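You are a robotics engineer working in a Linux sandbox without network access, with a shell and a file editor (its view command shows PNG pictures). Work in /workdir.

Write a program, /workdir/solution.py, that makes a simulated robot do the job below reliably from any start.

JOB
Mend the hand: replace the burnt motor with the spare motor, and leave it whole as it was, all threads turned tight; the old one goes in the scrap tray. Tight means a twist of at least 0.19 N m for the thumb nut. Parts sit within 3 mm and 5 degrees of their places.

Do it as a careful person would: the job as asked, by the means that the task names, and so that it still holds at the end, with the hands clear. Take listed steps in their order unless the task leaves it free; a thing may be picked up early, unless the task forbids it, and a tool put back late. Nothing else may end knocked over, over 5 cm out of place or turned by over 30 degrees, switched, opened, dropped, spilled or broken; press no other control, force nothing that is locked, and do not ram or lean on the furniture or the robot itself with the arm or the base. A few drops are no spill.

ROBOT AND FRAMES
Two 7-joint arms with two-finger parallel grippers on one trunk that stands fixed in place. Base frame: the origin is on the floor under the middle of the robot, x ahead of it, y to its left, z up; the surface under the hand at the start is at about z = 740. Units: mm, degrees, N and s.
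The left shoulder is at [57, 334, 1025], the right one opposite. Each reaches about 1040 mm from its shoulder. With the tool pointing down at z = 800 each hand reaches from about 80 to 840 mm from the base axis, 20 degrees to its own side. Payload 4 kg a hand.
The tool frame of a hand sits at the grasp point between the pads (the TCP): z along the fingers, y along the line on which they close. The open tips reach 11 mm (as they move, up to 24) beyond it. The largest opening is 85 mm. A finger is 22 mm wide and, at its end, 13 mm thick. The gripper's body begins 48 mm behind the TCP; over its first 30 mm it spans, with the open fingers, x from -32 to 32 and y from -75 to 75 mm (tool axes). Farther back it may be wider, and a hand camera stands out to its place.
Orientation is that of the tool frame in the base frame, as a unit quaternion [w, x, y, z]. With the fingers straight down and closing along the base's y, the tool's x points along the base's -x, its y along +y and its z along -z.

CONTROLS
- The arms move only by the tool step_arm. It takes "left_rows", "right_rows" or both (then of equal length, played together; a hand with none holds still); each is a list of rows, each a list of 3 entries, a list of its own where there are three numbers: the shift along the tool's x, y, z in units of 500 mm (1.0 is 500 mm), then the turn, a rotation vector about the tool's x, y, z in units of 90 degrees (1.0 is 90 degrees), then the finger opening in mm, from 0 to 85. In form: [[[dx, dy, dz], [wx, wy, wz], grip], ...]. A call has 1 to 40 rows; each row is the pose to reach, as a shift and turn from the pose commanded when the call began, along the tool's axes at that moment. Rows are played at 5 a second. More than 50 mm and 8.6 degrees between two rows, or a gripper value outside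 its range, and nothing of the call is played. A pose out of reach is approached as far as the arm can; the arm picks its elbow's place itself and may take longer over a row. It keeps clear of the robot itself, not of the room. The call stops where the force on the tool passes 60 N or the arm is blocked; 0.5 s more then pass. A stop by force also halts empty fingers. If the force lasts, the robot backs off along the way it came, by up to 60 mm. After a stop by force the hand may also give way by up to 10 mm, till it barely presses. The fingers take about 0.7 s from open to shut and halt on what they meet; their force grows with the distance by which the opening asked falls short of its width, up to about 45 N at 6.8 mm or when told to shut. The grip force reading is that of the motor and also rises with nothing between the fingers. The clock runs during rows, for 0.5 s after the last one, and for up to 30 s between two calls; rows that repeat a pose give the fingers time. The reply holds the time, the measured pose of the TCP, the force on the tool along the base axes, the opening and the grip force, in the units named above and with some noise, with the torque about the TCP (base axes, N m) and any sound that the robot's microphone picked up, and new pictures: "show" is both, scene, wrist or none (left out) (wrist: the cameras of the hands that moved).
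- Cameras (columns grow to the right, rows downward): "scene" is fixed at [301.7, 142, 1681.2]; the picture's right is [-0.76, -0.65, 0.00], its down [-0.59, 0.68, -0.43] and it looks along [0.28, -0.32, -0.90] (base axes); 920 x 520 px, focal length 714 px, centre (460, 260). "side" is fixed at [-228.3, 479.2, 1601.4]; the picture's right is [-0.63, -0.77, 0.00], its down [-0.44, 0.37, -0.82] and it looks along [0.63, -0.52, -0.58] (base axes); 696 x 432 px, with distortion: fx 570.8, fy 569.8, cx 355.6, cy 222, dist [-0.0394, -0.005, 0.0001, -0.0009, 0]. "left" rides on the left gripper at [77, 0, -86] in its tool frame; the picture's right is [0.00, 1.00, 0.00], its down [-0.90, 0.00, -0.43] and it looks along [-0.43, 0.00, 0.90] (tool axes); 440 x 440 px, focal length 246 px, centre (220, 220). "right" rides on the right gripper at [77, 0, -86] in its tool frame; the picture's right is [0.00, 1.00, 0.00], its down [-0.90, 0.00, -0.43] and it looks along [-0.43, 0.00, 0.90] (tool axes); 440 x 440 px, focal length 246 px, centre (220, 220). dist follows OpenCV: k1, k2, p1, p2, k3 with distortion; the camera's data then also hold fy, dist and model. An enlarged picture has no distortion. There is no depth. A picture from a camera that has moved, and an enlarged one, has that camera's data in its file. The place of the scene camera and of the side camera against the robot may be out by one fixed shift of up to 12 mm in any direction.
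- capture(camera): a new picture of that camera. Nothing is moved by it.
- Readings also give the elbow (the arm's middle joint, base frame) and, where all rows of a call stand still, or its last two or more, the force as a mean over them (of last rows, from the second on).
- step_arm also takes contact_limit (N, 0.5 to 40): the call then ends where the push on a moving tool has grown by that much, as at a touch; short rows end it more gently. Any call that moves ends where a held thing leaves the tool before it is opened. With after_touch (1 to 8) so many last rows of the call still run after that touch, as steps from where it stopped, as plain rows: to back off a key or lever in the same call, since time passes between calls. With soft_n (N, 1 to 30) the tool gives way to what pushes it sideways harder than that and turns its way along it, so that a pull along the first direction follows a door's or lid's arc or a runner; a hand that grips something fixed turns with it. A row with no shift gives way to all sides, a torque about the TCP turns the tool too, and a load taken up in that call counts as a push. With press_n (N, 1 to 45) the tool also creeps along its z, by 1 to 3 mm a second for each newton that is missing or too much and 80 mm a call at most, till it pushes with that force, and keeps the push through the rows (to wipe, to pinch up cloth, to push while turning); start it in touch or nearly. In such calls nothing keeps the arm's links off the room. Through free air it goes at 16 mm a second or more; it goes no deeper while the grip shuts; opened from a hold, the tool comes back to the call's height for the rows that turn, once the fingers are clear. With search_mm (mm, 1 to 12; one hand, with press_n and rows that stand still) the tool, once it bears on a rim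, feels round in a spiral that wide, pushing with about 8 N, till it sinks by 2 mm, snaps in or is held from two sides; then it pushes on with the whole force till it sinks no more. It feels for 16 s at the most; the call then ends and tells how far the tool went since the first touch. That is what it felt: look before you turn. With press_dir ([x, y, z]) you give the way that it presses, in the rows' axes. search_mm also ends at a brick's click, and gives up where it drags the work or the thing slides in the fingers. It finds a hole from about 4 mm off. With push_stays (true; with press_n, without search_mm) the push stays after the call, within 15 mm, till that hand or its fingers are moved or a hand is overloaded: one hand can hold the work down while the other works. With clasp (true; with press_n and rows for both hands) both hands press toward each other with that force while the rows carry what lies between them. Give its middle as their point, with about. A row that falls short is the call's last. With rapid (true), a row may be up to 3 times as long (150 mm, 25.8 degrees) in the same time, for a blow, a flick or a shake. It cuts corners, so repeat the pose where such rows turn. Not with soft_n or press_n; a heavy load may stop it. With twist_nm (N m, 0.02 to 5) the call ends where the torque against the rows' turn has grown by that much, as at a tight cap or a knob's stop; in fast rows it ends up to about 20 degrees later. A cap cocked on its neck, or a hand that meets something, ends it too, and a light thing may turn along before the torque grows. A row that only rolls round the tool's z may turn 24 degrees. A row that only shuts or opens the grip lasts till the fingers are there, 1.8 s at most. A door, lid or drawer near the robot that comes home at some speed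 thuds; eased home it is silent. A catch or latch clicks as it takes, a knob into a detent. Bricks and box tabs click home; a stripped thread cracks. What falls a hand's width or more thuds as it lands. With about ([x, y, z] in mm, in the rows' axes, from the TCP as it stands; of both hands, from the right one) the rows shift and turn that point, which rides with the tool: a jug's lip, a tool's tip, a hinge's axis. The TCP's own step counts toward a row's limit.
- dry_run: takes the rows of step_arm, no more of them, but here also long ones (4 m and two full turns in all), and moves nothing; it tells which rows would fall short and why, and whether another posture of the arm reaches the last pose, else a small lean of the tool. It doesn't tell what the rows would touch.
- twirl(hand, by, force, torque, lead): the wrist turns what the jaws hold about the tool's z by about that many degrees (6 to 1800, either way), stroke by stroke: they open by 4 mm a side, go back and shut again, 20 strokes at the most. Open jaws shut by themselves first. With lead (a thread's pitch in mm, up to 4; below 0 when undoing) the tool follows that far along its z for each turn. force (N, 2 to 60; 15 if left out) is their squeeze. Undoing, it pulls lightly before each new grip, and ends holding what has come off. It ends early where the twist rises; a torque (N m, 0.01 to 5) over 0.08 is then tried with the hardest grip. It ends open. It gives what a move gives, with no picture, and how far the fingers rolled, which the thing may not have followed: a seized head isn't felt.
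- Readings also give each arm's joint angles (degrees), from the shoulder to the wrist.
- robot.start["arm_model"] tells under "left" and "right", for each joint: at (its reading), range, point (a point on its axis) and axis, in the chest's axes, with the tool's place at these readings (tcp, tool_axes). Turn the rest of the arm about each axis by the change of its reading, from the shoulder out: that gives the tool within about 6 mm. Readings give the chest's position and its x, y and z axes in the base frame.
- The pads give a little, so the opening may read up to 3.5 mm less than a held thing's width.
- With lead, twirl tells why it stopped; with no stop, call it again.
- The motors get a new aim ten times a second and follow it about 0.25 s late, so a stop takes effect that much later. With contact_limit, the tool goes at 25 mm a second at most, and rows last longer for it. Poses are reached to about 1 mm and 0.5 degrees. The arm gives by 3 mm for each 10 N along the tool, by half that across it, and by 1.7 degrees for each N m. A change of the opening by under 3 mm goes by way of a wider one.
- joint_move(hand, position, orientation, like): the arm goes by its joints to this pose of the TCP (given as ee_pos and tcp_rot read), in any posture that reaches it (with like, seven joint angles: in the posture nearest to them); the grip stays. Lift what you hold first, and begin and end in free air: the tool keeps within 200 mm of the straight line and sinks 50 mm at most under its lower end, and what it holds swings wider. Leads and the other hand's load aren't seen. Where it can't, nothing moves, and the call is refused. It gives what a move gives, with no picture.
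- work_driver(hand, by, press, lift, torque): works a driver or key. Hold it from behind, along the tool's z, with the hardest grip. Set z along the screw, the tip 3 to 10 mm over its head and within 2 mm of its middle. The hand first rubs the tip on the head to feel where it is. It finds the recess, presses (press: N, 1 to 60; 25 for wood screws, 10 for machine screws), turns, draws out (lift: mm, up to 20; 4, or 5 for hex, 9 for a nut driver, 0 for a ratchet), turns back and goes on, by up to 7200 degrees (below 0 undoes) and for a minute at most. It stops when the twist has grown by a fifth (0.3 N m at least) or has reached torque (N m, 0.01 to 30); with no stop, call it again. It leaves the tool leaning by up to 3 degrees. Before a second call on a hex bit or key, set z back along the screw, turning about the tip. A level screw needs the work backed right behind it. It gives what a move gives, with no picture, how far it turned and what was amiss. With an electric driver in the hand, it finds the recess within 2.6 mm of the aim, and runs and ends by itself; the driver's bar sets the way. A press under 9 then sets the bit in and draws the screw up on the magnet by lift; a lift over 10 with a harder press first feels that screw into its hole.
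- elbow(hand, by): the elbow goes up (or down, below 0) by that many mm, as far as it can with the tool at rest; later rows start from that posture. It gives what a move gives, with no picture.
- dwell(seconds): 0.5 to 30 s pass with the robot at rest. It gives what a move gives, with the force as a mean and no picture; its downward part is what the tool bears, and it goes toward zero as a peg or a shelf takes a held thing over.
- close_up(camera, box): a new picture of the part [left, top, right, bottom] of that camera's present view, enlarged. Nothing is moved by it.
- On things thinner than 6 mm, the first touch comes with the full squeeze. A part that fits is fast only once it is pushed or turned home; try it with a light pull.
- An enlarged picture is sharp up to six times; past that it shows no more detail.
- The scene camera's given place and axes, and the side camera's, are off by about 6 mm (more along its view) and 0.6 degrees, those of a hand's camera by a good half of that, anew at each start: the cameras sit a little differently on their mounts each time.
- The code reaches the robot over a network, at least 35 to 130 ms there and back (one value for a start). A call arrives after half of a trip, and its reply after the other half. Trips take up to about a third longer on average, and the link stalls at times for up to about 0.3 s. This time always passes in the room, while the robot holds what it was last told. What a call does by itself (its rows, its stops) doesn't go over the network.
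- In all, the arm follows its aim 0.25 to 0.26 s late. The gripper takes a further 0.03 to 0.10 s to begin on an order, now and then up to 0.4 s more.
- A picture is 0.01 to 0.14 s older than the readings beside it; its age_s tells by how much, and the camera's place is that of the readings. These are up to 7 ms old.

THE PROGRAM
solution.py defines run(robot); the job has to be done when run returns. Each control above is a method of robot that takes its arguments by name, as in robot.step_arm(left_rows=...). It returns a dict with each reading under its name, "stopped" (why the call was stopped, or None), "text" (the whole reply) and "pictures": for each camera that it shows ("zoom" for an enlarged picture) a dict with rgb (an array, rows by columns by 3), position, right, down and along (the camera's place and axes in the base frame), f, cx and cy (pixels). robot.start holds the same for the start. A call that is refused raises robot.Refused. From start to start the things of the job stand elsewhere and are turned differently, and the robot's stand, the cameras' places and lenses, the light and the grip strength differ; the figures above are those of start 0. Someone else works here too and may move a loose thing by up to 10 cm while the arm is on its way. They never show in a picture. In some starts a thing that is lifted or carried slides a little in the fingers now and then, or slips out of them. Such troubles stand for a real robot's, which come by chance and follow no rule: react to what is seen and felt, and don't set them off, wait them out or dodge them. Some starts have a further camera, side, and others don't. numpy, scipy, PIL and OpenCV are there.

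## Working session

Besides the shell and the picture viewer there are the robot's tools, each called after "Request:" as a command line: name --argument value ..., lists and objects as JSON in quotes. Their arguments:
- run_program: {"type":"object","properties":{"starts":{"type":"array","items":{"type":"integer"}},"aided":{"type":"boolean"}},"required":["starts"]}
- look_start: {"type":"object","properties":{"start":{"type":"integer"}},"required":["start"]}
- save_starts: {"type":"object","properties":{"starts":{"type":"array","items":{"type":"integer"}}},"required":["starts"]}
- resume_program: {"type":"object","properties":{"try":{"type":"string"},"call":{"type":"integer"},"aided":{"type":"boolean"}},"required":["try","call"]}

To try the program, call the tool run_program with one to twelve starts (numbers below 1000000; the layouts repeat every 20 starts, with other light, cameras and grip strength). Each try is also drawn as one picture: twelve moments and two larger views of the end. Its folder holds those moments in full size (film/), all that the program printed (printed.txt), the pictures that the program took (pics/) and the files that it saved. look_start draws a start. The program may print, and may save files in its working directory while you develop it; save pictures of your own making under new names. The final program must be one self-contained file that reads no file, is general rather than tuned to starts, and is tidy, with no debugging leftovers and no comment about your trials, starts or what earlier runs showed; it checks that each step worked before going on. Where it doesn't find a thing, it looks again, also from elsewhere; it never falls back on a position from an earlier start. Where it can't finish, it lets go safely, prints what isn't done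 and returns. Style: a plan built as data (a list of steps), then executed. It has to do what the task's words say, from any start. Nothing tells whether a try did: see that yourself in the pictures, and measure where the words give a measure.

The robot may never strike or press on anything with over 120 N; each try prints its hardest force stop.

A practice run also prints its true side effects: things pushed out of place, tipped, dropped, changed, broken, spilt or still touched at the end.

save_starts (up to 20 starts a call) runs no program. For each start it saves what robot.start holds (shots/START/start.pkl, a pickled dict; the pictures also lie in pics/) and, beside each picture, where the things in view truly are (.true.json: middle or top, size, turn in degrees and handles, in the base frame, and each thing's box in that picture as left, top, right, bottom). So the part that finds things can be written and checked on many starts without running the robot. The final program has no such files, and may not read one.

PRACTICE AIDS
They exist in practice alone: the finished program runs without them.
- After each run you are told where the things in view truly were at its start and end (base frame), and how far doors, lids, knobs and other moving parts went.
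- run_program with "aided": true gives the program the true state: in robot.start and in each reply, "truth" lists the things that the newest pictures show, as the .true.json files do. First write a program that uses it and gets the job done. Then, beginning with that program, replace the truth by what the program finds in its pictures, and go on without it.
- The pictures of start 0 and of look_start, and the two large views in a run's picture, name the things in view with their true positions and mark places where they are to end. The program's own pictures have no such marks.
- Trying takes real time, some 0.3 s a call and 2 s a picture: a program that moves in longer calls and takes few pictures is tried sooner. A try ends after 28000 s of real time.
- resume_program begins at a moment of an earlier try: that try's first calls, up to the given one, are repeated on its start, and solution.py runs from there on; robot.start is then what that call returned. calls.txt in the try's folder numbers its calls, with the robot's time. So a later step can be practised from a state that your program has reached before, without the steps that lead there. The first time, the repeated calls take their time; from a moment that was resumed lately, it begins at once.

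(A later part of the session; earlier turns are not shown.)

```bash
cd /workdir/dev && ls && cat mk.sh && cat src/1_geometry.py src/2_vision.py
```

```text
base.py
ctx.sh
ed.py
fits.py
mk.sh
mont.py
prog.py
src
t2.py
t3.py
t4.py
t5.py
t6.py
t7.py
t_cal.py
t_col.py
t_cov.py
tail.py
v.py
vis.py
#!/bin/bash
# mk.sh [last] [try step] : builds prog.py (clean) and a development solution.py
cd /workdir/dev; cat src/[0-9]_*.py > prog.py
python3 - "$@" <<'P'
import sys,pickle,zlib,base64,os
a=sys.argv[1:]; last=int(a[0]) if a else 99; res=None
if len(a)>2:
    st=pickle.load(open(f'/workdir/runs/{a[1]}/dev.pkl','rb'))['states'][int(a[2])]; res=base64.b64encode(zlib.compress(pickle.dumps(st))).decode(); print('resume at call',st['n'])
x=open(os.environ['X']).read() if os.environ.get('X') else ''
open('/workdir/solution.py','w').write(open('prog.py').read()+open('tail.py').read()+f'LAST={last}\nRESUME={res!r}\n'+x)
P
"""Mend the robot hand: swap its burnt motor for the spare and close it up again.

Units are mm, degrees, N and N m. The frame of every part has its origin in the middle of the
part's underside, with z up and x along its length.
"""
import contextlib
import functools
import itertools
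from dataclasses import dataclass
from typing import Callable

import cv2
import numpy as np
from scipy.optimize import least_squares, minimize
from scipy.spatial import ConvexHull
from scipy.spatial.transform import Rotation

UP = np.array([0.0, 0.0, 1.0])


class Trouble(Exception):
    """An action did not have the effect that it should have had."""


# ------------------------------------------------------------------------------------ geometry

def turn(vector):
    return Rotation.from_rotvec(vector, degrees=True).as_matrix()


def rotvec(matrix):
    return Rotation.from_matrix(matrix).as_rotvec(degrees=True)


def spin(angle):
    return turn([0, 0, angle])


def wrap(angle, period=360.0):
    return (angle + period / 2) % period - period / 2


def norm(vector):
    return np.linalg.norm(vector, axis=-1)


def unit(vector):
    return vector / np.maximum(norm(vector), 1e-9)[..., None]


def bearing(vector):
    return np.degrees(np.arctan2(vector[1], vector[0]))


def swing(start, end):
    """The shortest rotation vector that takes one direction to another."""
    axis = np.cross(start, end)
    return unit(axis) * np.degrees(np.arctan2(norm(axis), start @ end))


def down(yaw, pitch=0.0):
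    """The tool pointing down; at yaw 0 its camera is on the robot's side."""
    return spin(yaw) @ np.diag([-1.0, 1.0, -1.0]) @ turn([0, pitch, 0])


class Pose:
    """A rigid frame with origin p and axes R."""

    def __init__(self, p=(0, 0, 0), R=None):
        self.p = np.array(p, float)
        self.R = np.eye(3) if R is None else R

    def __matmul__(self, other):
        return Pose(self.at(other.p), self.R @ other.R)

    def at(self, points):
        return np.asarray(points, float) @ self.R.T + self.p

    def local(self, points):
        return (np.asarray(points, float) - self.p) @ self.R

    def inverse(self):
        return Pose(-self.R.T @ self.p, self.R.T)

    def nudged(self, change):
        """Moved by a shift and a rotation vector in its own axes."""
        return self @ Pose(change[:3], turn(change[3:]))

    def spun(self, angle):
        return Pose(self.p, self.R @ spin(angle))

    def raised(self, height):
        return Pose(self.p + UP * height, self.R)

    @property
    def yaw(self):
        return bearing(self.R[:, 0])

    @property
    def lean(self):
        """The angle between its z and the vertical, whichever way z points."""
        return np.degrees(np.arccos(min(1.0, abs(self.R[2, 2]))))


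def box(xs, ys, zs):
    return np.array(list(itertools.product(xs, ys, zs)), float)


def drum(radius, *heights):
    angles = np.radians(np.arange(0, 360, 22.5))
    return np.array([[radius * np.cos(a), radius * np.sin(a), z] for z in heights for a in angles])


def skin(corners, spacing):
    """Points all over the faces of an axis-parallel box."""
    low, high = corners.min(0), corners.max(0)
    points = box(*[np.linspace(a, b, int((b - a) / spacing) + 2) for a, b in zip(low, high)])
    return points[np.any((points == low) | (points == high), axis=1)]


class Solid:
    """A convex obstacle."""

    def __init__(self, corners):
        self.faces = np.unique(ConvexHull(corners).equations.round(4), axis=0)

    def gaps(self, points):
        return np.max(points @ self.faces[:, :3].T + self.faces[:, 3], axis=-1)


def clearance(points, solids):
    return min((solid.gaps(points).min() for solid in solids), default=np.inf)


# -------------------------------------------------------------------------------------- vision

# Ranges of hue, saturation and brightness, against the grey of the surroundings.
COLOURS = {
    "brass": [((31, 62), (0.38, 1), (0.25, 9)), ((39, 80), (0.14, 1), (1.3, 9))],
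    "orange": [((8, 30), (0.5, 1), (0.25, 9))],
    "brown": [((5, 34), (0.3, 1), (0.12, 1.3))],
    "red": [((343, 368), (0.42, 1), (0.25, 9))],
    "blue": [((205, 245), (0.38, 1), (0.2, 9))],
    "cream": [((12, 55), (0.07, 0.22), (1.1, 9))],
    "black": [((0, 360), (0, 0.4), (0, 0.58))],
    "table": [((0, 360), (0, 0.07), (0.68, 1.32))],
}


def sample(image, pixels):
    """The image at any array of pixel positions; zero outside it."""
    flat = pixels.reshape(-1, 2).astype(np.float32)
    padded = np.vstack([flat, np.zeros((-len(flat) % 512, 2), np.float32)]).reshape(-1, 512, 2)
    values = cv2.remap(image, padded, None, cv2.INTER_LINEAR).reshape((-1,) + image.shape[2:])
    return values[:len(flat)].reshape(pixels.shape[:-1] + image.shape[2:])


class View:
    """A picture together with the camera that took it."""

    def __init__(self, picture, mount_error=np.zeros(6)):
        self.rgb = np.asarray(picture["rgb"], np.float32)
        self.size = np.array(self.rgb.shape[1::-1])
        self.focal = float(picture["f"])
        self.centre = np.array([picture["cx"], picture["cy"]], float) - 0.5
        axes = np.column_stack([picture["right"], picture["down"], picture["along"]])
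        self.stated = Pose(picture["position"], Rotation.from_matrix(axes).as_matrix())
        self.eye = self.stated.nudged(mount_error)
        self.gradients = {}
        smooth = cv2.GaussianBlur(self.rgb, (0, 0), 0.8)
        most, least = smooth.max(2), smooth.min(2)
        grey = smooth[(least > 60) & (most < 240) & (least > 0.67 * most)]
        self.balanced = smooth / (np.median(grey, axis=0) if len(grey) > 500 else np.float32(128))
        self.hsv = cv2.cvtColor(self.balanced, cv2.COLOR_RGB2HSV)

    def project(self, points):
        local = self.eye.local(points)
        return self.centre + self.focal * local[..., :2] / np.maximum(local[..., 2:], 1.0)

    def ground(self, pixel, height):
        """Where the ray through a pixel comes down to that height."""
        ray = self.eye.R @ np.append((pixel - self.centre) / self.focal, 1.0)
        return self.eye.p + ray * (height - self.eye.p[2]) / min(ray[2], -1e-3)

    def scale(self, point):
        """Pixels for each mm at that point."""
        return self.focal / max(self.eye.local(point)[2], 1.0)

    def inside(self, pixels, margin=4):
        return np.all((pixels >= margin) & (pixels < self.size - margin), axis=-1)

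    def mask(self, colour, faint=False):
        """Where the colour shows; with faint, also where glare or shadow has washed it out."""
        hue, s, v = np.moveaxis(self.hsv, 2, 0)
        ranges = COLOURS[colour]
        if faint:
            ranges = [(hues, (0.1, 1), (0, 9)) if saturations[0] else (hues, (0, 1), (0, 0.75))
                      for hues, saturations, _ in ranges]
        return np.any([((hue - h0) % 360 <= h1 - h0) & (s >= s0) & (s <= s1) & (v >= v0) & (v <= v1)
                       for (h0, h1), (s0, s1), (v0, v1) in ranges], axis=0).astype(np.uint8)

    def share(self, colour, points):
        """The share of these points that show the colour, however faintly."""
        glare = (self.rgb[..., :2].min(2) > 248) & (colour == "brass")
        return float(np.mean(sample(self.mask(colour, faint=True) | glare, self.project(points))))

    def blobs(self, colour, height):
        """Patches of a colour as (place at that height, area in mm^2, mask)."""
        count, labels, stats, middles = cv2.connectedComponentsWithStats(self.mask(colour))
        found = []
        for k in range(1, count):
            if stats[k, cv2.CC_STAT_AREA] >= 12:
                place = self.ground(middles[k], height)
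                area = stats[k, cv2.CC_STAT_AREA] / self.scale(place) ** 2
                found.append((place, area, labels == k))
        return found

    def gradient(self, blur):
        if blur not in self.gradients:
            image = cv2.GaussianBlur(np.log(self.rgb + 25), (0, 0), blur)
            self.gradients[blur] = [cv2.Sobel(image, cv2.CV_32F, 1 - k, k, scale=0.31 * blur)
                                    for k in (0, 1)]
        return self.gradients[blur]

    def contrast(self, pixels, normals, blur):
        """How strong an edge there is at these pixels, across these normals."""
        across, along = (sample(image, pixels) for image in self.gradient(blur))
        return np.sqrt(np.mean((across * normals[..., :1] + along * normals[..., 1:]) ** 2, -1))

    def outline(self, model, pose):
        """The model's edge points, with their pixels and their normals in the picture."""
        edges = model(pose.local(self.eye.p))
        pixels = self.project(pose.at(edges[:, :3]))
        tangents = unit(self.project(pose.at(edges[:, :3] + 0.1 * edges[:, 3:])) - pixels)
        return edges[:, :3], pixels, tangents[:, ::-1] * [1, -1]


def fit_silhouette(view, weights, corners, guesses, step):
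    """Slide and spin a convex shape on its level till it covers the most weight."""
    weights = weights.astype(np.float32)

    def moved(guess, x):
        return Pose(guess.p + [x[0], x[1], 0], spin(x[2]) @ guess.R)

    def loss(x, guess):
        pixels = np.clip(view.project(moved(guess, x).at(corners)), -2000, 2000)
        cover = np.zeros(weights.shape, np.uint8)
        cv2.fillConvexPoly(cover, cv2.convexHull((pixels * 16).astype(np.int32)), 1, shift=4)
        return -cv2.mean(weights, cover)[0] * cv2.countNonZero(cover)

    options = dict(initial_simplex=np.vstack([np.zeros(3), np.diag([step, step, 15.0])]),
                   xatol=0.3, fatol=3, maxfev=150)
    fits = [(minimize(loss, np.zeros(3), args=(guess,), method="Nelder-Mead", options=options),
             guess) for guess in guesses]
    best, guess = min(fits, key=lambda fit: fit[0].fun)
    return moved(guess, best.x), -best.fun / max(1, np.sum(weights > 0))


def slide_to_edges(view, model, pose, reach):
    """Shift a pose on its level to where its outline meets the most contrast."""
    scale = view.scale(pose.p)
    blur = max(1.0, round(0.6 * scale) / 2)
    steps = np.arange(-reach * scale, reach * scale + 1, 1.3 * blur)
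    shifts = np.stack(np.meshgrid(steps, steps), -1).reshape(-1, 1, 2)
    points, pixels, normals = view.outline(model, pose)
    thin = slice(None, None, len(points) // 100 + 1)
    contrast = view.contrast(pixels[thin] + shifts, normals[thin], blur)
    scores = np.mean(contrast / (contrast + 0.15), axis=1)
    middle = pose.at(points.mean(0))
    place = view.ground(view.project(middle) + shifts[np.argmax(scores), 0], middle[2])
    return scores.max(), Pose(pose.p + place - middle, pose.R)


def fit_edges(view, model, pose, spread):
    """Fit a pose to the picture's edges; returns it with the share of the outline that agrees.

    spread tells how far each of the three shifts and three turns can be expected to be off.
    """
    spread = np.maximum(np.array(spread, float), 1e-3)
    scale, change = view.scale(pose.p), np.zeros(6)
    for reach in (1.2, 0.8, 0.5, 0.4):
        points, pixels, normals = view.outline(model, pose.nudged(change))
        shown = view.inside(pixels)
        if shown.sum() < 12:
            return pose, 0.0
        points, pixels, normals = points[shown], pixels[shown], normals[shown]
        offsets = np.linspace(-1, 1, 25) * max(reach * scale, 2.0)
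        profile = view.contrast(pixels[:, None] + offsets[:, None] * normals[:, None],
                                normals[:, None], 1.2)
        inner = profile[:, 1:-1]
        peaks = inner * (inner >= profile[:, :-2]) * (inner > profile[:, 2:])
        k = np.argmax(peaks * np.exp(-(offsets[1:-1] / offsets[-1]) ** 2), axis=1)
        rows = np.arange(len(k))
        before, peak, after = profile[rows, k], peaks[rows, k], profile[rows, k + 2]
        fine = np.clip((before - after) / np.minimum(2 * (before - 2 * peak + after), -1e-9), -1, 1)
        targets = pixels + (offsets[k + 1] + fine * (offsets[1] - offsets[0]))[:, None] * normals
        trust = (peak > 0.025) * peak / (peak + 0.1)

        def misses(x):
            return np.sum((view.project(pose.nudged(x).at(points)) - targets) * normals, 1) / scale

        for _ in range(3):
            miss = misses(change)
            slopes = np.column_stack([(misses(change + 1e-3 * e) - miss) / 1e-3 for e in np.eye(6)])
            weights = trust / 0.09 / (1 + (miss / (0.4 * reach)) ** 2)
            change = change - np.linalg.solve(
                slopes.T @ (slopes * weights[:, None]) + np.diag(spread ** -2),
                slopes.T @ (weights * miss) + change / spread ** 2)
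    agrees = np.abs(misses(change)) < max(0.25, 1.0 / scale)
    return pose.nudged(change), float(np.sum(agrees * np.minimum(2 * trust, 1)) / len(shown))
```

```bash
cd /workdir/dev && cat src/3_things.py src/4_arm.py
```

```text
# ---------------------------------------------------------------- what the things look like
# An edge model gives, for a camera at `eye`, points on the visible edges and their tangents.

def ring(radius, height, count, middle=(0, 0)):
    angles = np.arange(count) * 2 * np.pi / count
    c, s, zero = np.cos(angles), np.sin(angles), np.zeros(count)
    return np.column_stack([middle[0] + radius * c, middle[1] + radius * s, zero + height,
                            -s, c, zero])


def near_side(edges, eye):
    outward = edges[:, [4, 3]] * [1, -1]
    return edges[np.sum(outward * unit(eye - edges[:, :3])[:, :2], axis=1) > 0.25]


def line(start, end, count):
    start, end = np.array(start, float), np.array(end, float)
    points = np.linspace(start, end, count + 2)[1:-1]
    return np.hstack([points, np.tile(unit(end - start), (count, 1))])


def rectangle(half_length, half_width, height, counts):
    a, b = half_length, half_width
    return np.vstack([line([-a, s * b, height], [a, s * b, height], counts[0]) for s in (1, -1)]
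                     + [line([s * a, -b, height], [s * a, b, height], counts[1]) for s in (1, -1)])


def nut_edges(eye):
    return np.vstack([ring(11.3, 14, 60), ring(3.4, 14, 24), near_side(ring(11.4, 4, 60), eye)])


def gear_edges(eye):
    flanks = [line(spin(tooth + 7.8 * s) @ [11.0, 0, 8], spin(tooth + 2.3 * s) @ [13.1, 0, 8], 2)
              for tooth in range(0, 360, 20) for s in (1, -1)]
    return np.vstack([ring(6.9, 12, 40), ring(3.3, 12, 24)] + flanks)


def motor_edges(eye):
    edges = [rectangle(16.7, 8.9, 37.7, (20, 12)), ring(1.13, 38.3, 8, (-13, 5.5)),
             ring(1.13, 38.3, 8, (-13, -5.5)), ring(1.8, 47, 10, (9, 0))]
    end = 16.7 * np.sign(eye[0])
    if abs(eye[0]) > 28:
        edges += [line([end, y, 18], [end, y, 38], 8) for y in (8.9, -8.9)]
        edges += [line([end, -8.9, 0.3], [end, 8.9, 0.3], 10)]
    return np.vstack(edges)


def guard_edges(eye):
    end = 18 * np.sign(eye[0])
    return np.vstack([rectangle(17.56, 6.7, 21.3, (16, 10)), rectangle(61, 42, 4, (20, 20)),
                      line([end, -6, 4], [end, 6, 4], 10),
                      ring(3.5, 4, 10, (49, 0)), ring(3.5, 4, 10, (-49, 0))])


@dataclass(frozen=True)
class Kind:
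    """One sort of loose part."""
    colour: str
    edges: Callable
    body: np.ndarray        # corners of the coloured body
    bulk: tuple             # corners of the convex pieces that it takes up
    marks: tuple            # (colour, points) by which it is recognised
    symmetry: float         # the turn after which it looks the same
    grips: tuple            # (tool yaw, width between the pads); the first two suit its seat
    grip_height: float      # of the point on its axis that the pads take
    grip_depth: float       # how far the finger tips go past that point
    engagement: float       # how far it is lowered onto or into its seat

    @property
    def radius(self):
        return max(norm(piece[:, :2]).max() for piece in self.bulk)

    @property
    def height(self):
        return max(piece[:, 2].max() for piece in self.bulk)

    def points(self):
        """Points all over the boxes round its pieces."""
        return np.vstack([skin(piece, 10) for piece in self.bulk])


def motor_kind(colour):
    body = box((-17, 17), (-9, 9), (0, 38))
    marks = ((colour, box((0, 4, 9, 14), (-6.5, 6.5), (38,))), ("brass", drum(1.0, 44, 46) + [9, 0, 0]))
    return Kind(colour, motor_edges, body, (body, box((6, 12), (-3, 3), (38, 47))), marks, 360,
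                ((180, 18), (0, 18), (90, 34), (270, 34)), 30, 6, 16)


NUT = Kind("brass", nut_edges, drum(11.4, 4, 14), (drum(11.4, 0, 14),),
           (("brass", drum(7, 14)),), 0, tuple((yaw, 22.6) for yaw in range(0, 360, 30)), 9, 6, 12)
GEAR = Kind("orange", gear_edges, np.vstack([drum(12.5, 0, 8), drum(6.9, 12)]), (drum(13, 0, 12),),
            (("orange", drum(5, 12)),), 20, tuple((yaw, 24.5) for yaw in (180, 0, 60, 120, 240, 300)),
            4.5, 3, 10)
HANDLE = box((-18, 18), (-7, 7), (4, 22))
GUARD = Kind("black", guard_edges, HANDLE, (HANDLE, box((-61, 61), (-42, 42), (0, 4))),
             (("black", box((-12, -4, 4, 12), (-3, 3), (22,))),), 180, ((180, 14), (0, 14)),
             14, 7, 16)
GOOD_MOTOR, BURNT_MOTOR = motor_kind("blue"), motor_kind("brown")

# The hand on its stand, from the table under the middle of its guard, x towards its fingers.
STUD_X, NUT_Z, GUARD_Z, GEAR_Z, MOTOR_Z, MOTOR_X, MOTOR_Y, SHAFT_X = 49, 91, 87, 72, 34, -7, 24, 9
HAND_PIECES = (
    box((-123, 62), (-55, 55), (0, 8)), box((-61, 59), (-42, 42), (0, 50)),
    box((39, 59), (-42, 42), (0, 87)), box((-61, -37), (-33, 33), (0, 87)),
    box((-118, -61), (-32, 32), (0, 72)), box((59, 167), (-42, 42), (0, 75)),
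    box((-24, 22), (40, 96), (0, 62)), drum(13, 0, 83) + [26, 24, 0], drum(13, 0, 83) + [26, -24, 0],
    box((46, 52), (-3, 3), (0, 103)), box((-52, -46), (-3, 3), (0, 103)))
THREAD_PITCH, THREAD_LENGTH = 1.0, 6.0
TRAY = box((-60, 60), (-45, 45), (0, 26))
CARD_FACE = np.vstack([box((-210, 210), (-96,), (0,)), box((-210, 210), (0,), (265,))])
CARD = np.vstack([CARD_FACE, box((-210, 210), (96,), (0,))])


def match(view, kind, guesses, reach, spread):
    """The best fit of a part near the guessed poses, or None if the picture doesn't show it."""
    slid = sorted((slide_to_edges(view, kind.edges, guess, reach) for guess in guesses),
                  key=lambda result: -result[0])
    fits = [fit_edges(view, kind.edges, pose, spread) for _, pose in slid[:3]]
    fits = [(pose, agreement) for pose, agreement in fits if agreement > 0.38
            and all(view.share(colour, pose.at(points)) > 0.4 for colour, points in kind.marks)]
    return max(fits, key=lambda fit: fit[1])[0] if fits else None


def nut_pair(view, table):
    """The undersides of two nuts that have the guard's handle between them, or None."""
    nuts = [place for place, area, _ in view.blobs("brass", table + NUT_Z + 11) if 200 < area < 900]
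    for a, b in itertools.combinations(nuts, 2):
        handle = (a + b) / 2 + np.outer(np.linspace(-0.12, 0.12, 7), b - a) + 4 * UP
        if abs(norm(b - a) - 2 * STUD_X) < 10 and view.share("black", handle) > 0.6:
            return np.array([a, b]) - 11 * UP
    return None


def find_card(view, table):
    """The pose of the instruction card and its area in the picture, or (None, 0)."""
    cream = cv2.morphologyEx(view.mask("cream"), cv2.MORPH_OPEN, np.ones((3, 3), np.uint8))
    if cream.sum() < 1200:
        return None, 0
    place = view.ground(np.median(np.argwhere(cream), axis=0)[::-1], table + 100)
    facing = bearing(place - view.eye.p) - 90
    guesses = [Pose([place[0], place[1], table], spin(facing + a)).nudged([along, 60, 0, 0, 0, 0])
               for a in (-60, -30, 0, 30, 60) for along in (-100, 100)]
    weights = cream.astype(float) - bare_table(view)
    pose, cover = fit_silhouette(view, weights, CARD_FACE, guesses, 40)
    return (pose, int(cream.sum())) if cover > 0.5 else (None, 0)


def bare_table(view):
    """The mask of the large smooth patches that have the table's colour."""
    across, along = view.gradient(2.0)
    rough = np.hypot(across.mean(2), along.mean(2)) > 0.035
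    smooth = cv2.erode(view.mask("table") * ~rough, np.ones((3, 3), np.uint8))
    _, labels, stats, _ = cv2.connectedComponentsWithStats(smooth, connectivity=4)
    return smooth * (stats[labels, cv2.CC_STAT_AREA] > 2500)


# ------------------------------------------------------------------------------------- the arm

TIP = 24                # the nearly shut finger tips reach this far beyond the TCP
WRIST = 310             # from the TCP back to the wrist
REACH = 722             # from the shoulder to the wrist
ROLL_RANGE = 165        # of the wrist, either way
GRIPPER_BODY = np.vstack([
    skin(box((-38, 38), (-75, 75), (-85, -48)), 12), skin(box((38, 105), (-26, 26), (-112, -65)), 12),
    skin(box((-75, 105), (-50, 50), (-200, -100)), 20), skin(box((-50, 50), (-50, 50), (-360, -200)), 30)])


@functools.lru_cache
def gripper_points(opening):
    """Points all over the hand, in its tool frame."""
    half, tip = opening / 2, np.interp(opening, (28, 45, 85), (TIP, 22, 11))
    finger = np.vstack([skin(box((-11, 11), (half, half + 13), (tip - 38, tip)), 5),
                        skin(box((-20, 20), (half, half + 33), (-48, tip - 37)), 7)])
    return np.vstack([finger, finger * [1, -1, 1], GRIPPER_BODY])


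def route(start, goal, step, roll=None):
    """Poses from start to goal, in rows that the arm accepts; roll picks the way round."""
    tip = swing(start.R[:, 2], goal.R[:, 2])
    if roll is None:
        roll = rotvec((turn(tip) @ start.R).T @ goal.R)[2]
    count = int(np.ceil(max(1, norm(goal.p - start.p) / step, np.hypot(norm(tip), roll) / 8)))
    return [Pose(start.p + (goal.p - start.p) * t, turn(tip * t) @ start.R @ spin(roll * t))
            for t in np.arange(1, count + 1) / count]


class Arm:
    """One arm with its camera. `pose` is where it is, `aim` where it was told to be."""

    def __init__(self, robot, side):
        self.robot, self.side = robot, side
        model = robot.start["arm_model"][side]
        self.sense = np.sign(np.dot(model["axis"][6], model["tool_axes"][2]))
        chest = Pose(robot.start["chest position"], np.array(robot.start["chest axes"]).T)
        self.shoulder = chest.at(model["point"][1])
        self.read(robot.start)
        self.grip = min(85.0, self.width)
        self.take_pose_as_aim()
        self.camera = View(robot.start["pictures"][side])
        self.mount = self.pose.inverse() @ self.camera.stated
        self.mount_error = np.zeros(6)

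    def read(self, reply):
        w, x, y, z = reply[self.side + "_tcp_rot"]
        self.pose = Pose(reply[self.side + "_ee_pos"], Rotation.from_quat([x, y, z, w]).as_matrix())
        self.width = reply[self.side + "_width"]
        joint = self.sense * reply[self.side + "_joint angles"][6]
        self.wrist = joint + wrap(self.wrist_at(self.pose) - joint)
        self.force = np.array(reply[self.side + "_contact_force"])
        self.torque = np.array(reply[self.side + "_torque"])
        self.stopped = reply["stopped"]

    def take_pose_as_aim(self):
        self.aim, self.readings = self.pose, 1

    def reaches(self, pose):
        return 270 < norm(pose.at([0, 0, -WRIST]) - self.shoulder) < REACH

    def wrist_at(self, pose):
        """The last joint's angle at a pose, with the elbow straight up."""
        upright = turn(swing(pose.R[:, 2], -UP)) @ pose.R
        return wrap(bearing(pose.at([0, 0, -WRIST]) - self.shoulder) - bearing(upright[:, 0]))

    def roll_to(self, pose):
        """The roll that takes the tool to a pose without winding the wrist past its range."""
        roll = rotvec((turn(swing(self.aim.R[:, 2], pose.R[:, 2])) @ self.aim.R).T @ pose.R)[2]
        return roll + 360 * round((self.wrist_at(pose) - self.wrist - roll) / 360)

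    def send(self, rows, end, options):
        start = self.aim
        self.read(self.robot.step_arm(**{self.side + "_rows": rows}, **options))
        self.grip = rows[-1][2]
        miss, twist = self.pose.p - end.p, rotvec(self.pose.R @ end.R.T)
        if self.stopped or "press_n" in options or norm(miss) > 6 or norm(twist) > 2:
            self.take_pose_as_aim()
        elif norm(end.p - start.p) > 5 and norm(self.force) < 2.5:
            # Rows count from an aim that is never reported: the mean of the readings tracks it.
            self.readings = min(self.readings + 1, 6)
            self.aim = Pose(end.p + miss / self.readings, turn(twist / self.readings) @ end.R)
        else:
            self.aim = end

    def play(self, poses, grip=None, **options):
        """Go through the poses; returns whether it got through them without a stop."""
        grip = self.grip if grip is None else grip
        while poses:
            steps = [self.aim.inverse() @ pose for pose in poses[:40]]
            steps = list(itertools.takewhile(lambda s: norm(rotvec(s.R)) < 170, steps)) or steps[:1]
            rows = [[list(s.p / 500), list(rotvec(s.R) / 90), grip] for s in steps]
            self.send(rows, poses[len(steps) - 1], options)
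            if self.stopped:
                return False
            poses = poses[len(steps):]
        return True

    def move(self, goal, grip=None, step=40, **options):
        return self.play(route(self.aim, goal, step), grip, **options)

    def jaws(self, opening):
        self.play([self.aim], opening)

    def roll(self, angle, advance=0.0, step=23.0, **options):
        """Turn about the tool's z while advancing along it; returns how far it turned."""
        count, before = int(np.ceil(abs(angle) / step)), self.wrist
        rows = [[[0, 0, advance * t / 500], [0, 0, angle * t / 90], self.grip]
                for t in np.arange(1, count + 1) / count]
        self.send(rows, self.aim @ Pose(UP * advance, spin(angle)), options)
        return self.wrist - before

    def twist(self, count):
        """The clockwise twist that the tool keeps up on what it holds, as a mean of readings."""
        readings = [self.torque[2]]
        for _ in range(count - 1):
            self.read(self.robot.dwell(seconds=0.5))
            readings.append(self.torque[2])
        return np.mean(readings)

    def picture(self):
        return View(self.robot.capture(camera=self.side)["pictures"][self.side], self.mount_error)

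    def close_up(self, point, radius):
        """An enlarged picture of what lies within that radius of a point."""
        self.camera.eye = (self.pose @ self.mount).nudged(self.mount_error)
        size = self.camera.size
        half = np.clip(radius * self.camera.scale(point), size.min() / 12 + 1, size.min() / 2 - 1)
        middle = np.clip(self.camera.project(point), half, size - half)
        corners = [int(v) for v in np.concatenate([middle - int(half), middle + int(half)])]
        reply = self.robot.close_up(camera=self.side, box=corners)
        return View(reply["pictures"]["zoom"], self.mount_error)
```

```bash
cd /workdir/dev && cat src/5_bench.py
```

```text
# ------------------------------------------------------------- the bench and getting about on it

TABLE_Z = 740           # roughly; it is measured along with the camera
HEADROOM = 58           # above the table, what travels passes over any loose thing
LOOKOUT = 335           # the height above the table from which the bench is surveyed
MAP_REACH, CELL = 400, 5        # of the map of bare table


@dataclass
class Part:
    name: str
    kind: Kind
    seat: Pose = None       # its place in the hand
    pose: Pose = None       # where it was last known to be
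    lost: bool = False      # whether it has left that place unseen

    @property
    def on_seat(self):
        """Whether it is on or just above its seat."""
        return not self.lost and norm((self.pose.p - self.seat.p)[:2]) < 4

    def solids(self, pose=None):
        return [Solid((pose or self.pose).at(piece)) for piece in self.kind.bulk]


@dataclass
class Grasp:
    tool: Pose              # in the part's frame
    width: float
    awkwardness: float


def grasps(kind):
    """All the ways to take a part; the plain ones, from above and in the middle, have awkwardness 0."""
    for (k, (yaw, width)), pitch, aside, depth in itertools.product(
            enumerate(kind.grips), (0, 10, -10, 20, -20, 32, -32, 45, -45), (0, 4, -4, 8, -8), (1.0, 0.5)):
        R = down(yaw, pitch)
        tool = Pose(UP * kind.grip_height + R @ [aside, 0, depth * kind.grip_depth - TIP], R)
        yield Grasp(tool, width, abs(pitch) / 15 + abs(aside) / 4 + 2 * (1 - depth)
                    + 0.7 * (k >= 2 and kind is not NUT))


class Bench:
    """What is known of the bench, and the moves that rest on that knowledge."""

    def __init__(self, robot):
        self.robot = robot
        self.arms = [Arm(robot, side) for side in ("left", "right")]
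        self.arm = self.arms[0]     # the one that does the work
        self.views = self.nuts = None       # from the survey
        self.table = TABLE_Z
        self.hand = None            # the frame of the hand under repair
        self.fixed = []             # obstacles that stay where they are
        self.card = self.tray = None
        self.parts = {}
        self.room = None            # how much bare table there is round each cell of the map
        self.load = self.hold = self.hold_width = None      # the held part and its pose in the tool

    def obstacles(self, *ignored):
        solids = list(self.fixed)
        if self.tray is not None and not any(thing is self.tray for thing in ignored):
            solids.append(Solid(self.tray.at(TRAY)))
        for part in self.parts.values():
            if part.pose and not part.lost and not any(part is p for p in ignored + (self.load,)):
                solids += part.solids()
        return solids

    def suits(self, pose, opening, solids, margin):
        """Whether the tool can stand at this pose, clear of the table and of the obstacles."""
        if not self.arm.reaches(pose) or abs(self.arm.wrist_at(pose)) > ROLL_RANGE:
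            return False
        points = pose.at(gripper_points(round(opening)))
        return points[:, 2].min() > self.table + 0.5 and clearance(points, solids) > margin

    def load_points(self):
        if self.load is None:
            return np.zeros((0, 3))
        return self.hold.at(self.load.kind.points())

    def check_hold(self):
        if self.load and (self.arm.width < self.hold_width / 2 or "left the tool" in str(self.arm.stopped)):
            part, self.load = self.load, None
            part.pose, part.lost = self.arm.pose @ self.hold, True
            raise Trouble(f"the {part.name} slipped out of the fingers")

    def travel(self, goal, opening=None):
        """Up, across and down to a pose, no higher than the obstacles ask for."""
        arm, solids = self.arm, self.obstacles()
        points = np.vstack([gripper_points(round(w)) for w in (arm.width, opening or arm.width)]
                           + [self.load_points()])
        ends, roll, step = (arm.aim, goal), arm.roll_to(goal), 25 if self.load else 40
        lowest = max(self.table + HEADROOM - 3 - (points @ end.R[2]).min() for end in ends)
        for height in max(lowest, min(end.p[2] for end in ends)) + np.arange(0, 330, 15):
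            start, end = [pose.raised(max(0, height - pose.p[2])) for pose in ends]
            if all(clearance(pose.at(points), solids) > 8 for pose in route(start, end, 12, roll)):
                break
        else:
            raise Trouble("there is no clear way for the arm")
        if start.p[2] > arm.aim.p[2] + 2:
            self.go(route(arm.aim, start, step))
        if end.p[2] > goal.p[2] + 2:
            self.go(route(arm.aim, end, step, roll), opening)
            roll = None
        self.go(route(arm.aim, goal, step, roll) + [goal], opening)
        if norm(arm.pose.p - goal.p) > 6 or norm(rotvec(arm.pose.R @ goal.R.T)) > 4:
            raise Trouble("the arm fell short of its goal")

    def go(self, poses, opening=None):
        arrived = self.arm.play(poses, opening)
        self.check_hold()
        if not arrived:
            raise Trouble(f"the arm was stopped: {self.arm.stopped}")

    def creep(self, above, goal, slow, limit=4):
        """By way of `above` to the goal, the last `slow` mm slowly, stopping at a touch."""
        near = Pose(goal.p + unit(above.p - goal.p) * min(slow, norm(above.p - goal.p)), goal.R)
        self.arm.play(route(self.arm.aim, above, 4) + route(above, near, 5) + route(near, goal, 1.5),
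                      contact_limit=limit)
        self.check_hold()

    def look_at(self, point, distance):
        """Bring the camera to about that distance from a point, as steeply as the arm can."""
        arm, solids = self.arm, self.obstacles()
        inward = unit((arm.shoulder - point) * [1, 1, 0])
        poses = []
        for back, extra, yaw in itertools.product((0, 60, 120, 180), (0, 60, 120), range(0, 360, 30)):
            R = down(yaw)
            pose = Pose(point + UP * (distance + extra - 86) + inward * back - R[:, 0] * 45, R)
            seen = (pose @ arm.mount).local(point)
            if abs(seen[0]) < 0.6 * seen[2] and -0.65 * seen[2] < seen[1] < -0.05 * seen[2]:
                poses.append((back + 2 * extra + 0.3 * abs(arm.roll_to(pose)), pose))
        for _, pose in sorted(poses, key=lambda entry: entry[0]):
            low = pose.at(np.vstack([[0, 0, TIP], self.load_points()]))[:, 2].min()
            if low > self.table + HEADROOM and self.suits(pose, arm.width, solids, 15):
                return self.travel(pose)
        raise Trouble("the camera can't be brought over the place")

    def lookouts(self, middle, yaws):
        """Wide pictures from high above a point, with the tool at these yaws."""
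        shoulder = self.arm.shoulder
        place = np.array([middle[0] - 30, middle[1], self.table + LOOKOUT])
        for yaw in yaws:
            pose = Pose(place, down(yaw))
            while norm(pose.at([0, 0, -WRIST]) - shoulder) > REACH - 15:
                pose.p += 10 * unit((shoulder - place) * [1, 1, 0])
            self.travel(pose, 85)
            yield self.arm.picture()

    def scene_picture(self):
        return View(self.robot.capture(camera="scene")["pictures"]["scene"])

    # ---- finding things

    def sightings(self, view, part):
        """Places in a wide picture where the part could be, the nearest to its last place first."""
        kind, places = part.kind, []
        footprint = np.ptp(kind.body[:, 0]) * np.ptp(kind.body[:, 1])
        twins = [p.pose.at(UP * kind.height / 2) for p in self.parts.values()
                 if p is not part and p.kind is kind and p.pose and not p.lost]
        for place, area, _ in view.blobs(kind.colour, self.table + kind.body[:, 2].mean()):
            ray = np.linspace(place, view.eye.p, 200)
            if (0.3 * footprint < area < 4 * footprint and norm(place - self.hand.p) < 520
                    and (self.card is None or self.card.gaps(ray).min() > 0)
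                    and all(norm(ray - twin).min() > 22 for twin in twins)):
                places.append(place)
        last = (part.pose or self.hand).p
        return sorted(places, key=lambda place: norm(place - last))

    def inspect(self, part, place):
        """Look closely at a place; returns the part's pose if it stands there."""
        kind = part.kind
        self.look_at(place, 200)
        view = self.arm.close_up(place, kind.radius + 40)
        blobs = [blob for blob in view.blobs(kind.colour, place[2]) if blob[1] > 80]
        yaw = part.pose.yaw if part.pose else 0
        for middle, _, mask in sorted(blobs, key=lambda blob: norm(blob[0] - place))[:2]:
            yaws = (0, 60, 120) if kind.symmetry >= 180 else (0,)
            guesses = [Pose([middle[0], middle[1], self.table], spin(a)) for a in yaws]
            pose, _ = fit_silhouette(view, 1.6 * mask - 0.6, kind.body, guesses, 4)
            spins = {0: (0,), 20: range(0, 20, 4)}.get(
                kind.symmetry, [a + b for a in range(0, kind.symmetry, 180) for b in (-6, -3, 0, 3, 6)])
            pose = match(view, kind, [pose.spun(a) for a in spins], 4, (3, 3, 0.3, 0, 0, 5))
            if pose:
                return pose.spun(yaw + wrap(pose.yaw - yaw, kind.symmetry or 1) - pose.yaw)
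        return None

    def search(self, part):
        """Look for a part where it last was, then all over the bench."""
        def views():
            if part.pose:
                self.look_at(np.append(part.pose.p[:2], self.table), 280)
                yield self.arm.picture()
            yield self.scene_picture()
            yield from self.lookouts(self.hand.p, (30, 150, 270))

        for view in views():
            for place in self.sightings(view, part)[:3]:
                pose = self.inspect(part, place)
                if pose:
                    part.pose, part.lost = pose, False
                    return
        raise Trouble(f"the {part.name} is nowhere to be seen")

    def find_tray(self, view):
        """Updates the tray's pose if the picture shows most of it."""
        red = view.mask("red")
        for place, area, _ in sorted(view.blobs("red", self.table + 13), key=lambda b: -b[1])[:1]:
            if area > 2500:
                guesses = [Pose(place - 13 * UP, spin(a)) for a in (0, 60, 120)]
                weights = red - 1.0 * view.mask("table")
                pose, _ = fit_silhouette(view, weights, TRAY, guesses, 15)
                if view.inside(view.project(pose.at(TRAY))).sum() >= 6:
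                    self.tray = pose
                    return True
        return False

    def cells(self):
        """The points of the table that the map covers."""
        span = np.arange(-MAP_REACH, MAP_REACH + 1, CELL)
        return np.stack(np.meshgrid(span, span, [0]), -1)[:, :, 0] + self.hand.p

    def map_table(self, views):
        bare = np.any([sample(bare_table(view), view.project(self.cells())) for view in views], axis=0)
        padded = np.pad(bare, 1).astype(np.uint8)
        self.room = CELL * cv2.distanceTransform(padded, cv2.DIST_L2, 5)[1:-1, 1:-1]

    def room_at(self, points):
        return sample(self.room, ((points - self.hand.p)[..., :2] + MAP_REACH) / CELL)

    # ---- taking and placing things

    def backed_off(self, pose, part):
        """The tool drawn back along its fingers till they are over the part and any loose thing."""
        top = max(part.pose.at(np.vstack(part.kind.bulk))[:, 2].max() + 10, self.table + HEADROOM)
        return pose @ Pose(UP * max(0, top - pose.at(UP * TIP)[2]) / pose.R[2, 2])

    def opening(self, part, grasp):
        return grasp.width + (16 if not part.on_seat else 5.5 if part.kind is NUT else 8)

    def choose_grasp(self, part, wrist):
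        """The plainest grasp that can be made, if possible one that also suits the part's seat."""
        solids, choices = self.obstacles(part), []
        for grasp in grasps(part.kind):
            if not (part.on_seat and grasp.awkwardness):
                cost = abs(self.arm.wrist_at(part.pose @ grasp.tool) - wrist) / 700
                choices.append((grasp.awkwardness + cost + 0.6 * self.misfits(part, grasp), grasp))
        for _, grasp in sorted(choices, key=lambda choice: choice[0]):
            pose, opening = part.pose @ grasp.tool, self.opening(part, grasp)
            if all(self.suits(p, opening, solids, 0.5 if part.on_seat else 3)
                   for p in [pose] + route(pose, self.backed_off(pose, part), 15)):
                return grasp
        raise Trouble(f"the {part.name} can't be taken where it is")

    def misfits(self, part, grasp):
        """Whether the part can't be seated in this grasp."""
        return grasp.awkwardness > 0 or (part.kind is not NUT and not self.suits(
            part.seat @ grasp.tool, grasp.width + 8, self.fixed, 0.5))

    def take(self, part, wrist=None):
        """Close the fingers on a part, wherever it is; returns the grasp."""
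        arm, kind = self.arm, part.kind
        for _ in range(3):
            if part.lost or part.pose is None:
                self.search(part)
            grasp = self.choose_grasp(part, arm.wrist if wrist is None else wrist)
            self.travel(self.backed_off(part.pose @ grasp.tool, part), self.opening(part, grasp))
            seen = self.see(part, part.pose)
            if seen:
                break
            part.lost = True
        else:
            raise Trouble(f"the {part.name} isn't where it was seen")
        part.pose = seen
        goal = seen @ grasp.tool
        self.creep(self.backed_off(goal, part), goal, 3)
        if norm(arm.pose.p - goal.p) > 3:
            raise Trouble(f"the fingers met something on their way to the {part.name}")
        arm.jaws(0)
        if abs(arm.width - grasp.width) > 3:
            raise Trouble(f"the fingers shut to {arm.width:.1f} mm, not on the {part.name}")
        hold = Pose(arm.pose.local(seen.p) * [1, 0, 1], grasp.tool.R.T)
        self.load, self.hold, self.hold_width = part, hold, arm.width
        return grasp

    def see(self, part, expected):
        """The exact pose of a resting part that is within a few mm of the expected one, or None."""
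        kind = part.kind
        view = self.arm.close_up(expected.at(UP * kind.height / 2), kind.radius + 12)
        spins = (0, -4, 4, -8, 8) if kind.symmetry else (0,)
        return match(view, kind, [expected.spun(a) for a in spins], 6,
                     (3, 3, 0.3, 0, 0, 5 * bool(kind.symmetry)))

    def lift(self):
        """Draw the held part out of its place."""
        part = self.load
        goal = self.arm.aim.raised(part.kind.engagement + 5) if part.on_seat \
            else self.backed_off(self.arm.aim, part)
        free = self.arm.move(goal, step=4, contact_limit=12)
        self.check_hold()
        if not free:
            raise Trouble(f"the {part.name} is caught on something")

    def see_hold(self):
        """Looks whether the part has slid in the fingers, and if so measures how it sits now."""
        arm, kind = self.arm, self.load.kind
        expected = arm.pose @ self.hold
        view = arm.close_up(expected.at(UP * kind.height * 0.6), kind.radius + 13)
        closing = np.abs(self.hold.R[1])
        spread = np.concatenate([1.5 - 1.1 * closing, 0.3 + 3 * closing])
        spread[5] = {NUT.colour: 0, GEAR.colour: 4}.get(kind.colour, 0.5)
        seen = match(view, kind, [expected], 6, spread)
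        points, pixels, _ = view.outline(kind.edges, expected)
        if seen and norm(view.project(seen.at(points)) - pixels).mean() < 1.1 * view.scale(seen.p):
            return
        pads = Pose(arm.pose.at(UP * (TIP - 6)), arm.pose.R)
        guesses = [pads.nudged([0, 0, 0, 0, pitch, 0]) @ pads.inverse() @ expected
                   for pitch in (0, 6, -6, 13, -13, 22, -22)]
        seen = match(view, kind, guesses, 8, spread)
        if seen:
            self.hold = arm.pose.inverse() @ seen

    def set_down(self, goal, above, slow, overshoot=5):
        """Carry the held part over a pose and lower it till it touches; returns the gap left."""
        part = self.load
        self.travel(goal.raised(above) @ self.hold.inverse())
        self.see_hold()
        self.creep(goal.raised(above) @ self.hold.inverse(),
                   goal.raised(-overshoot) @ self.hold.inverse(), slow + overshoot, limit=3)
        part.pose = self.arm.pose @ self.hold
        return part.pose.p[2] - goal.p[2]

    def release(self, pose, extra=8):
        """Let go of the held part, which rests at this pose, and draw the fingers off it."""
        arm, part = self.arm, self.load
        self.load, part.pose = None, pose
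        arm.jaws(min(85, self.hold_width + extra))
        arm.move(self.backed_off(arm.aim, part), step=5, contact_limit=8)

    def choose_spot(self):
        """A free place on the table for the held part, from which it is easy to take again."""
        arm, part, solids = self.arm, self.load, self.obstacles()
        kind, yaw = part.kind, (arm.aim @ self.hold).yaw
        cells, outline = self.cells()[::3, ::3].reshape(-1, 3), kind.points() * [1, 1, 0] + 3 * UP
        room = np.min([self.room_at(cells)] + [solid.gaps(cells + 3 * UP) for solid in solids], 0)
        costs = norm((cells - part.seat.p)[:, :2]) - 1.5 * np.minimum(room, kind.radius + 60)
        plain = [g for g in grasps(kind) if not self.misfits(part, g)]
        free = np.flatnonzero(room > outline[:, 1].max() + 10)
        for margin, k in itertools.product((20, 10), free[np.argsort(costs[free])]):
            for angle in sorted(range(-180, 180, 30), key=abs):
                spot = Pose(cells[k], spin(yaw + angle))
                tool, points = spot @ self.hold.inverse(), spot.at(outline)
                if (self.room_at(points).min() > margin and arm.reaches(tool.raised(130))
                        and clearance(points, solids) > margin + 8
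                        and self.suits(tool.raised(1), self.hold_width + 16, solids, 12)
                        and any(self.suits(spot @ g.tool, g.width + 16, solids, 12)
                                and arm.reaches((spot @ g.tool).raised(130)) for g in plain)):
                    return spot
        raise Trouble(f"there is no free place on the table for the {part.name}")

    def park(self):
        """Stand the held part on a free place of the table."""
        part, spot = self.load, self.choose_spot()
        if self.set_down(spot, HEADROOM, 7) > 5:
            self.room = np.minimum(self.room, norm(self.cells() - spot.p)).astype(np.float32)
            raise Trouble(f"something is in the way of the {part.name} on the table")
        self.release(Pose(np.append(part.pose.p[:2], self.table), spin(part.pose.yaw)), 14)

    def fetch(self, part):
        """Get a part into the fingers in a grasp that suits its seat."""
        for _ in range(3):
            if self.load is part:
                self.park()
            grasp = self.take(part)
            self.lift()
            if not self.misfits(part, grasp):
                return
        raise Trouble(f"the {part.name} can't be taken in a grasp that suits its seat")

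    def insert(self, goal):
        """Lower the held part onto or into its seat, feeling for it if it meets the rim."""
        arm, part = self.arm, self.load
        above = part.kind.engagement + 9 - (goal.p[2] - part.seat.p[2])
        for _ in range(3):
            gap = self.set_down(goal, above, above, 3)
            if gap > 2.5:
                arm.play([arm.aim] * 2, press_n=6, search_mm=3, press_dir=list(-arm.aim.R[2]))
                self.check_hold()
                part.pose = arm.pose @ self.hold
                gap = part.pose.p[2] - goal.p[2]
            if abs(gap) < 2.5:
                return
            arm.move(arm.aim.raised(above - gap), step=4, contact_limit=15)
            self.check_hold()
        raise Trouble(f"the {part.name} doesn't go home")

    def withdraw(self):
        """After trouble, get the fingers clear; what is held stays held if it comes along."""
        arm = self.arm
        arm.jaws(arm.grip)
        with contextlib.suppress(Trouble):
            self.check_hold()
        if self.load is None and arm.grip < arm.width + 1:
            arm.jaws(min(85, arm.width + 6))
        rise = self.table + 150 - arm.pose.p[2]
        if rise > 0 and not arm.move(arm.aim.raised(rise), step=5, contact_limit=12):
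            with contextlib.suppress(Trouble):
                self.check_hold()
            if self.load:
                self.release(arm.pose @ self.hold, 6)
```

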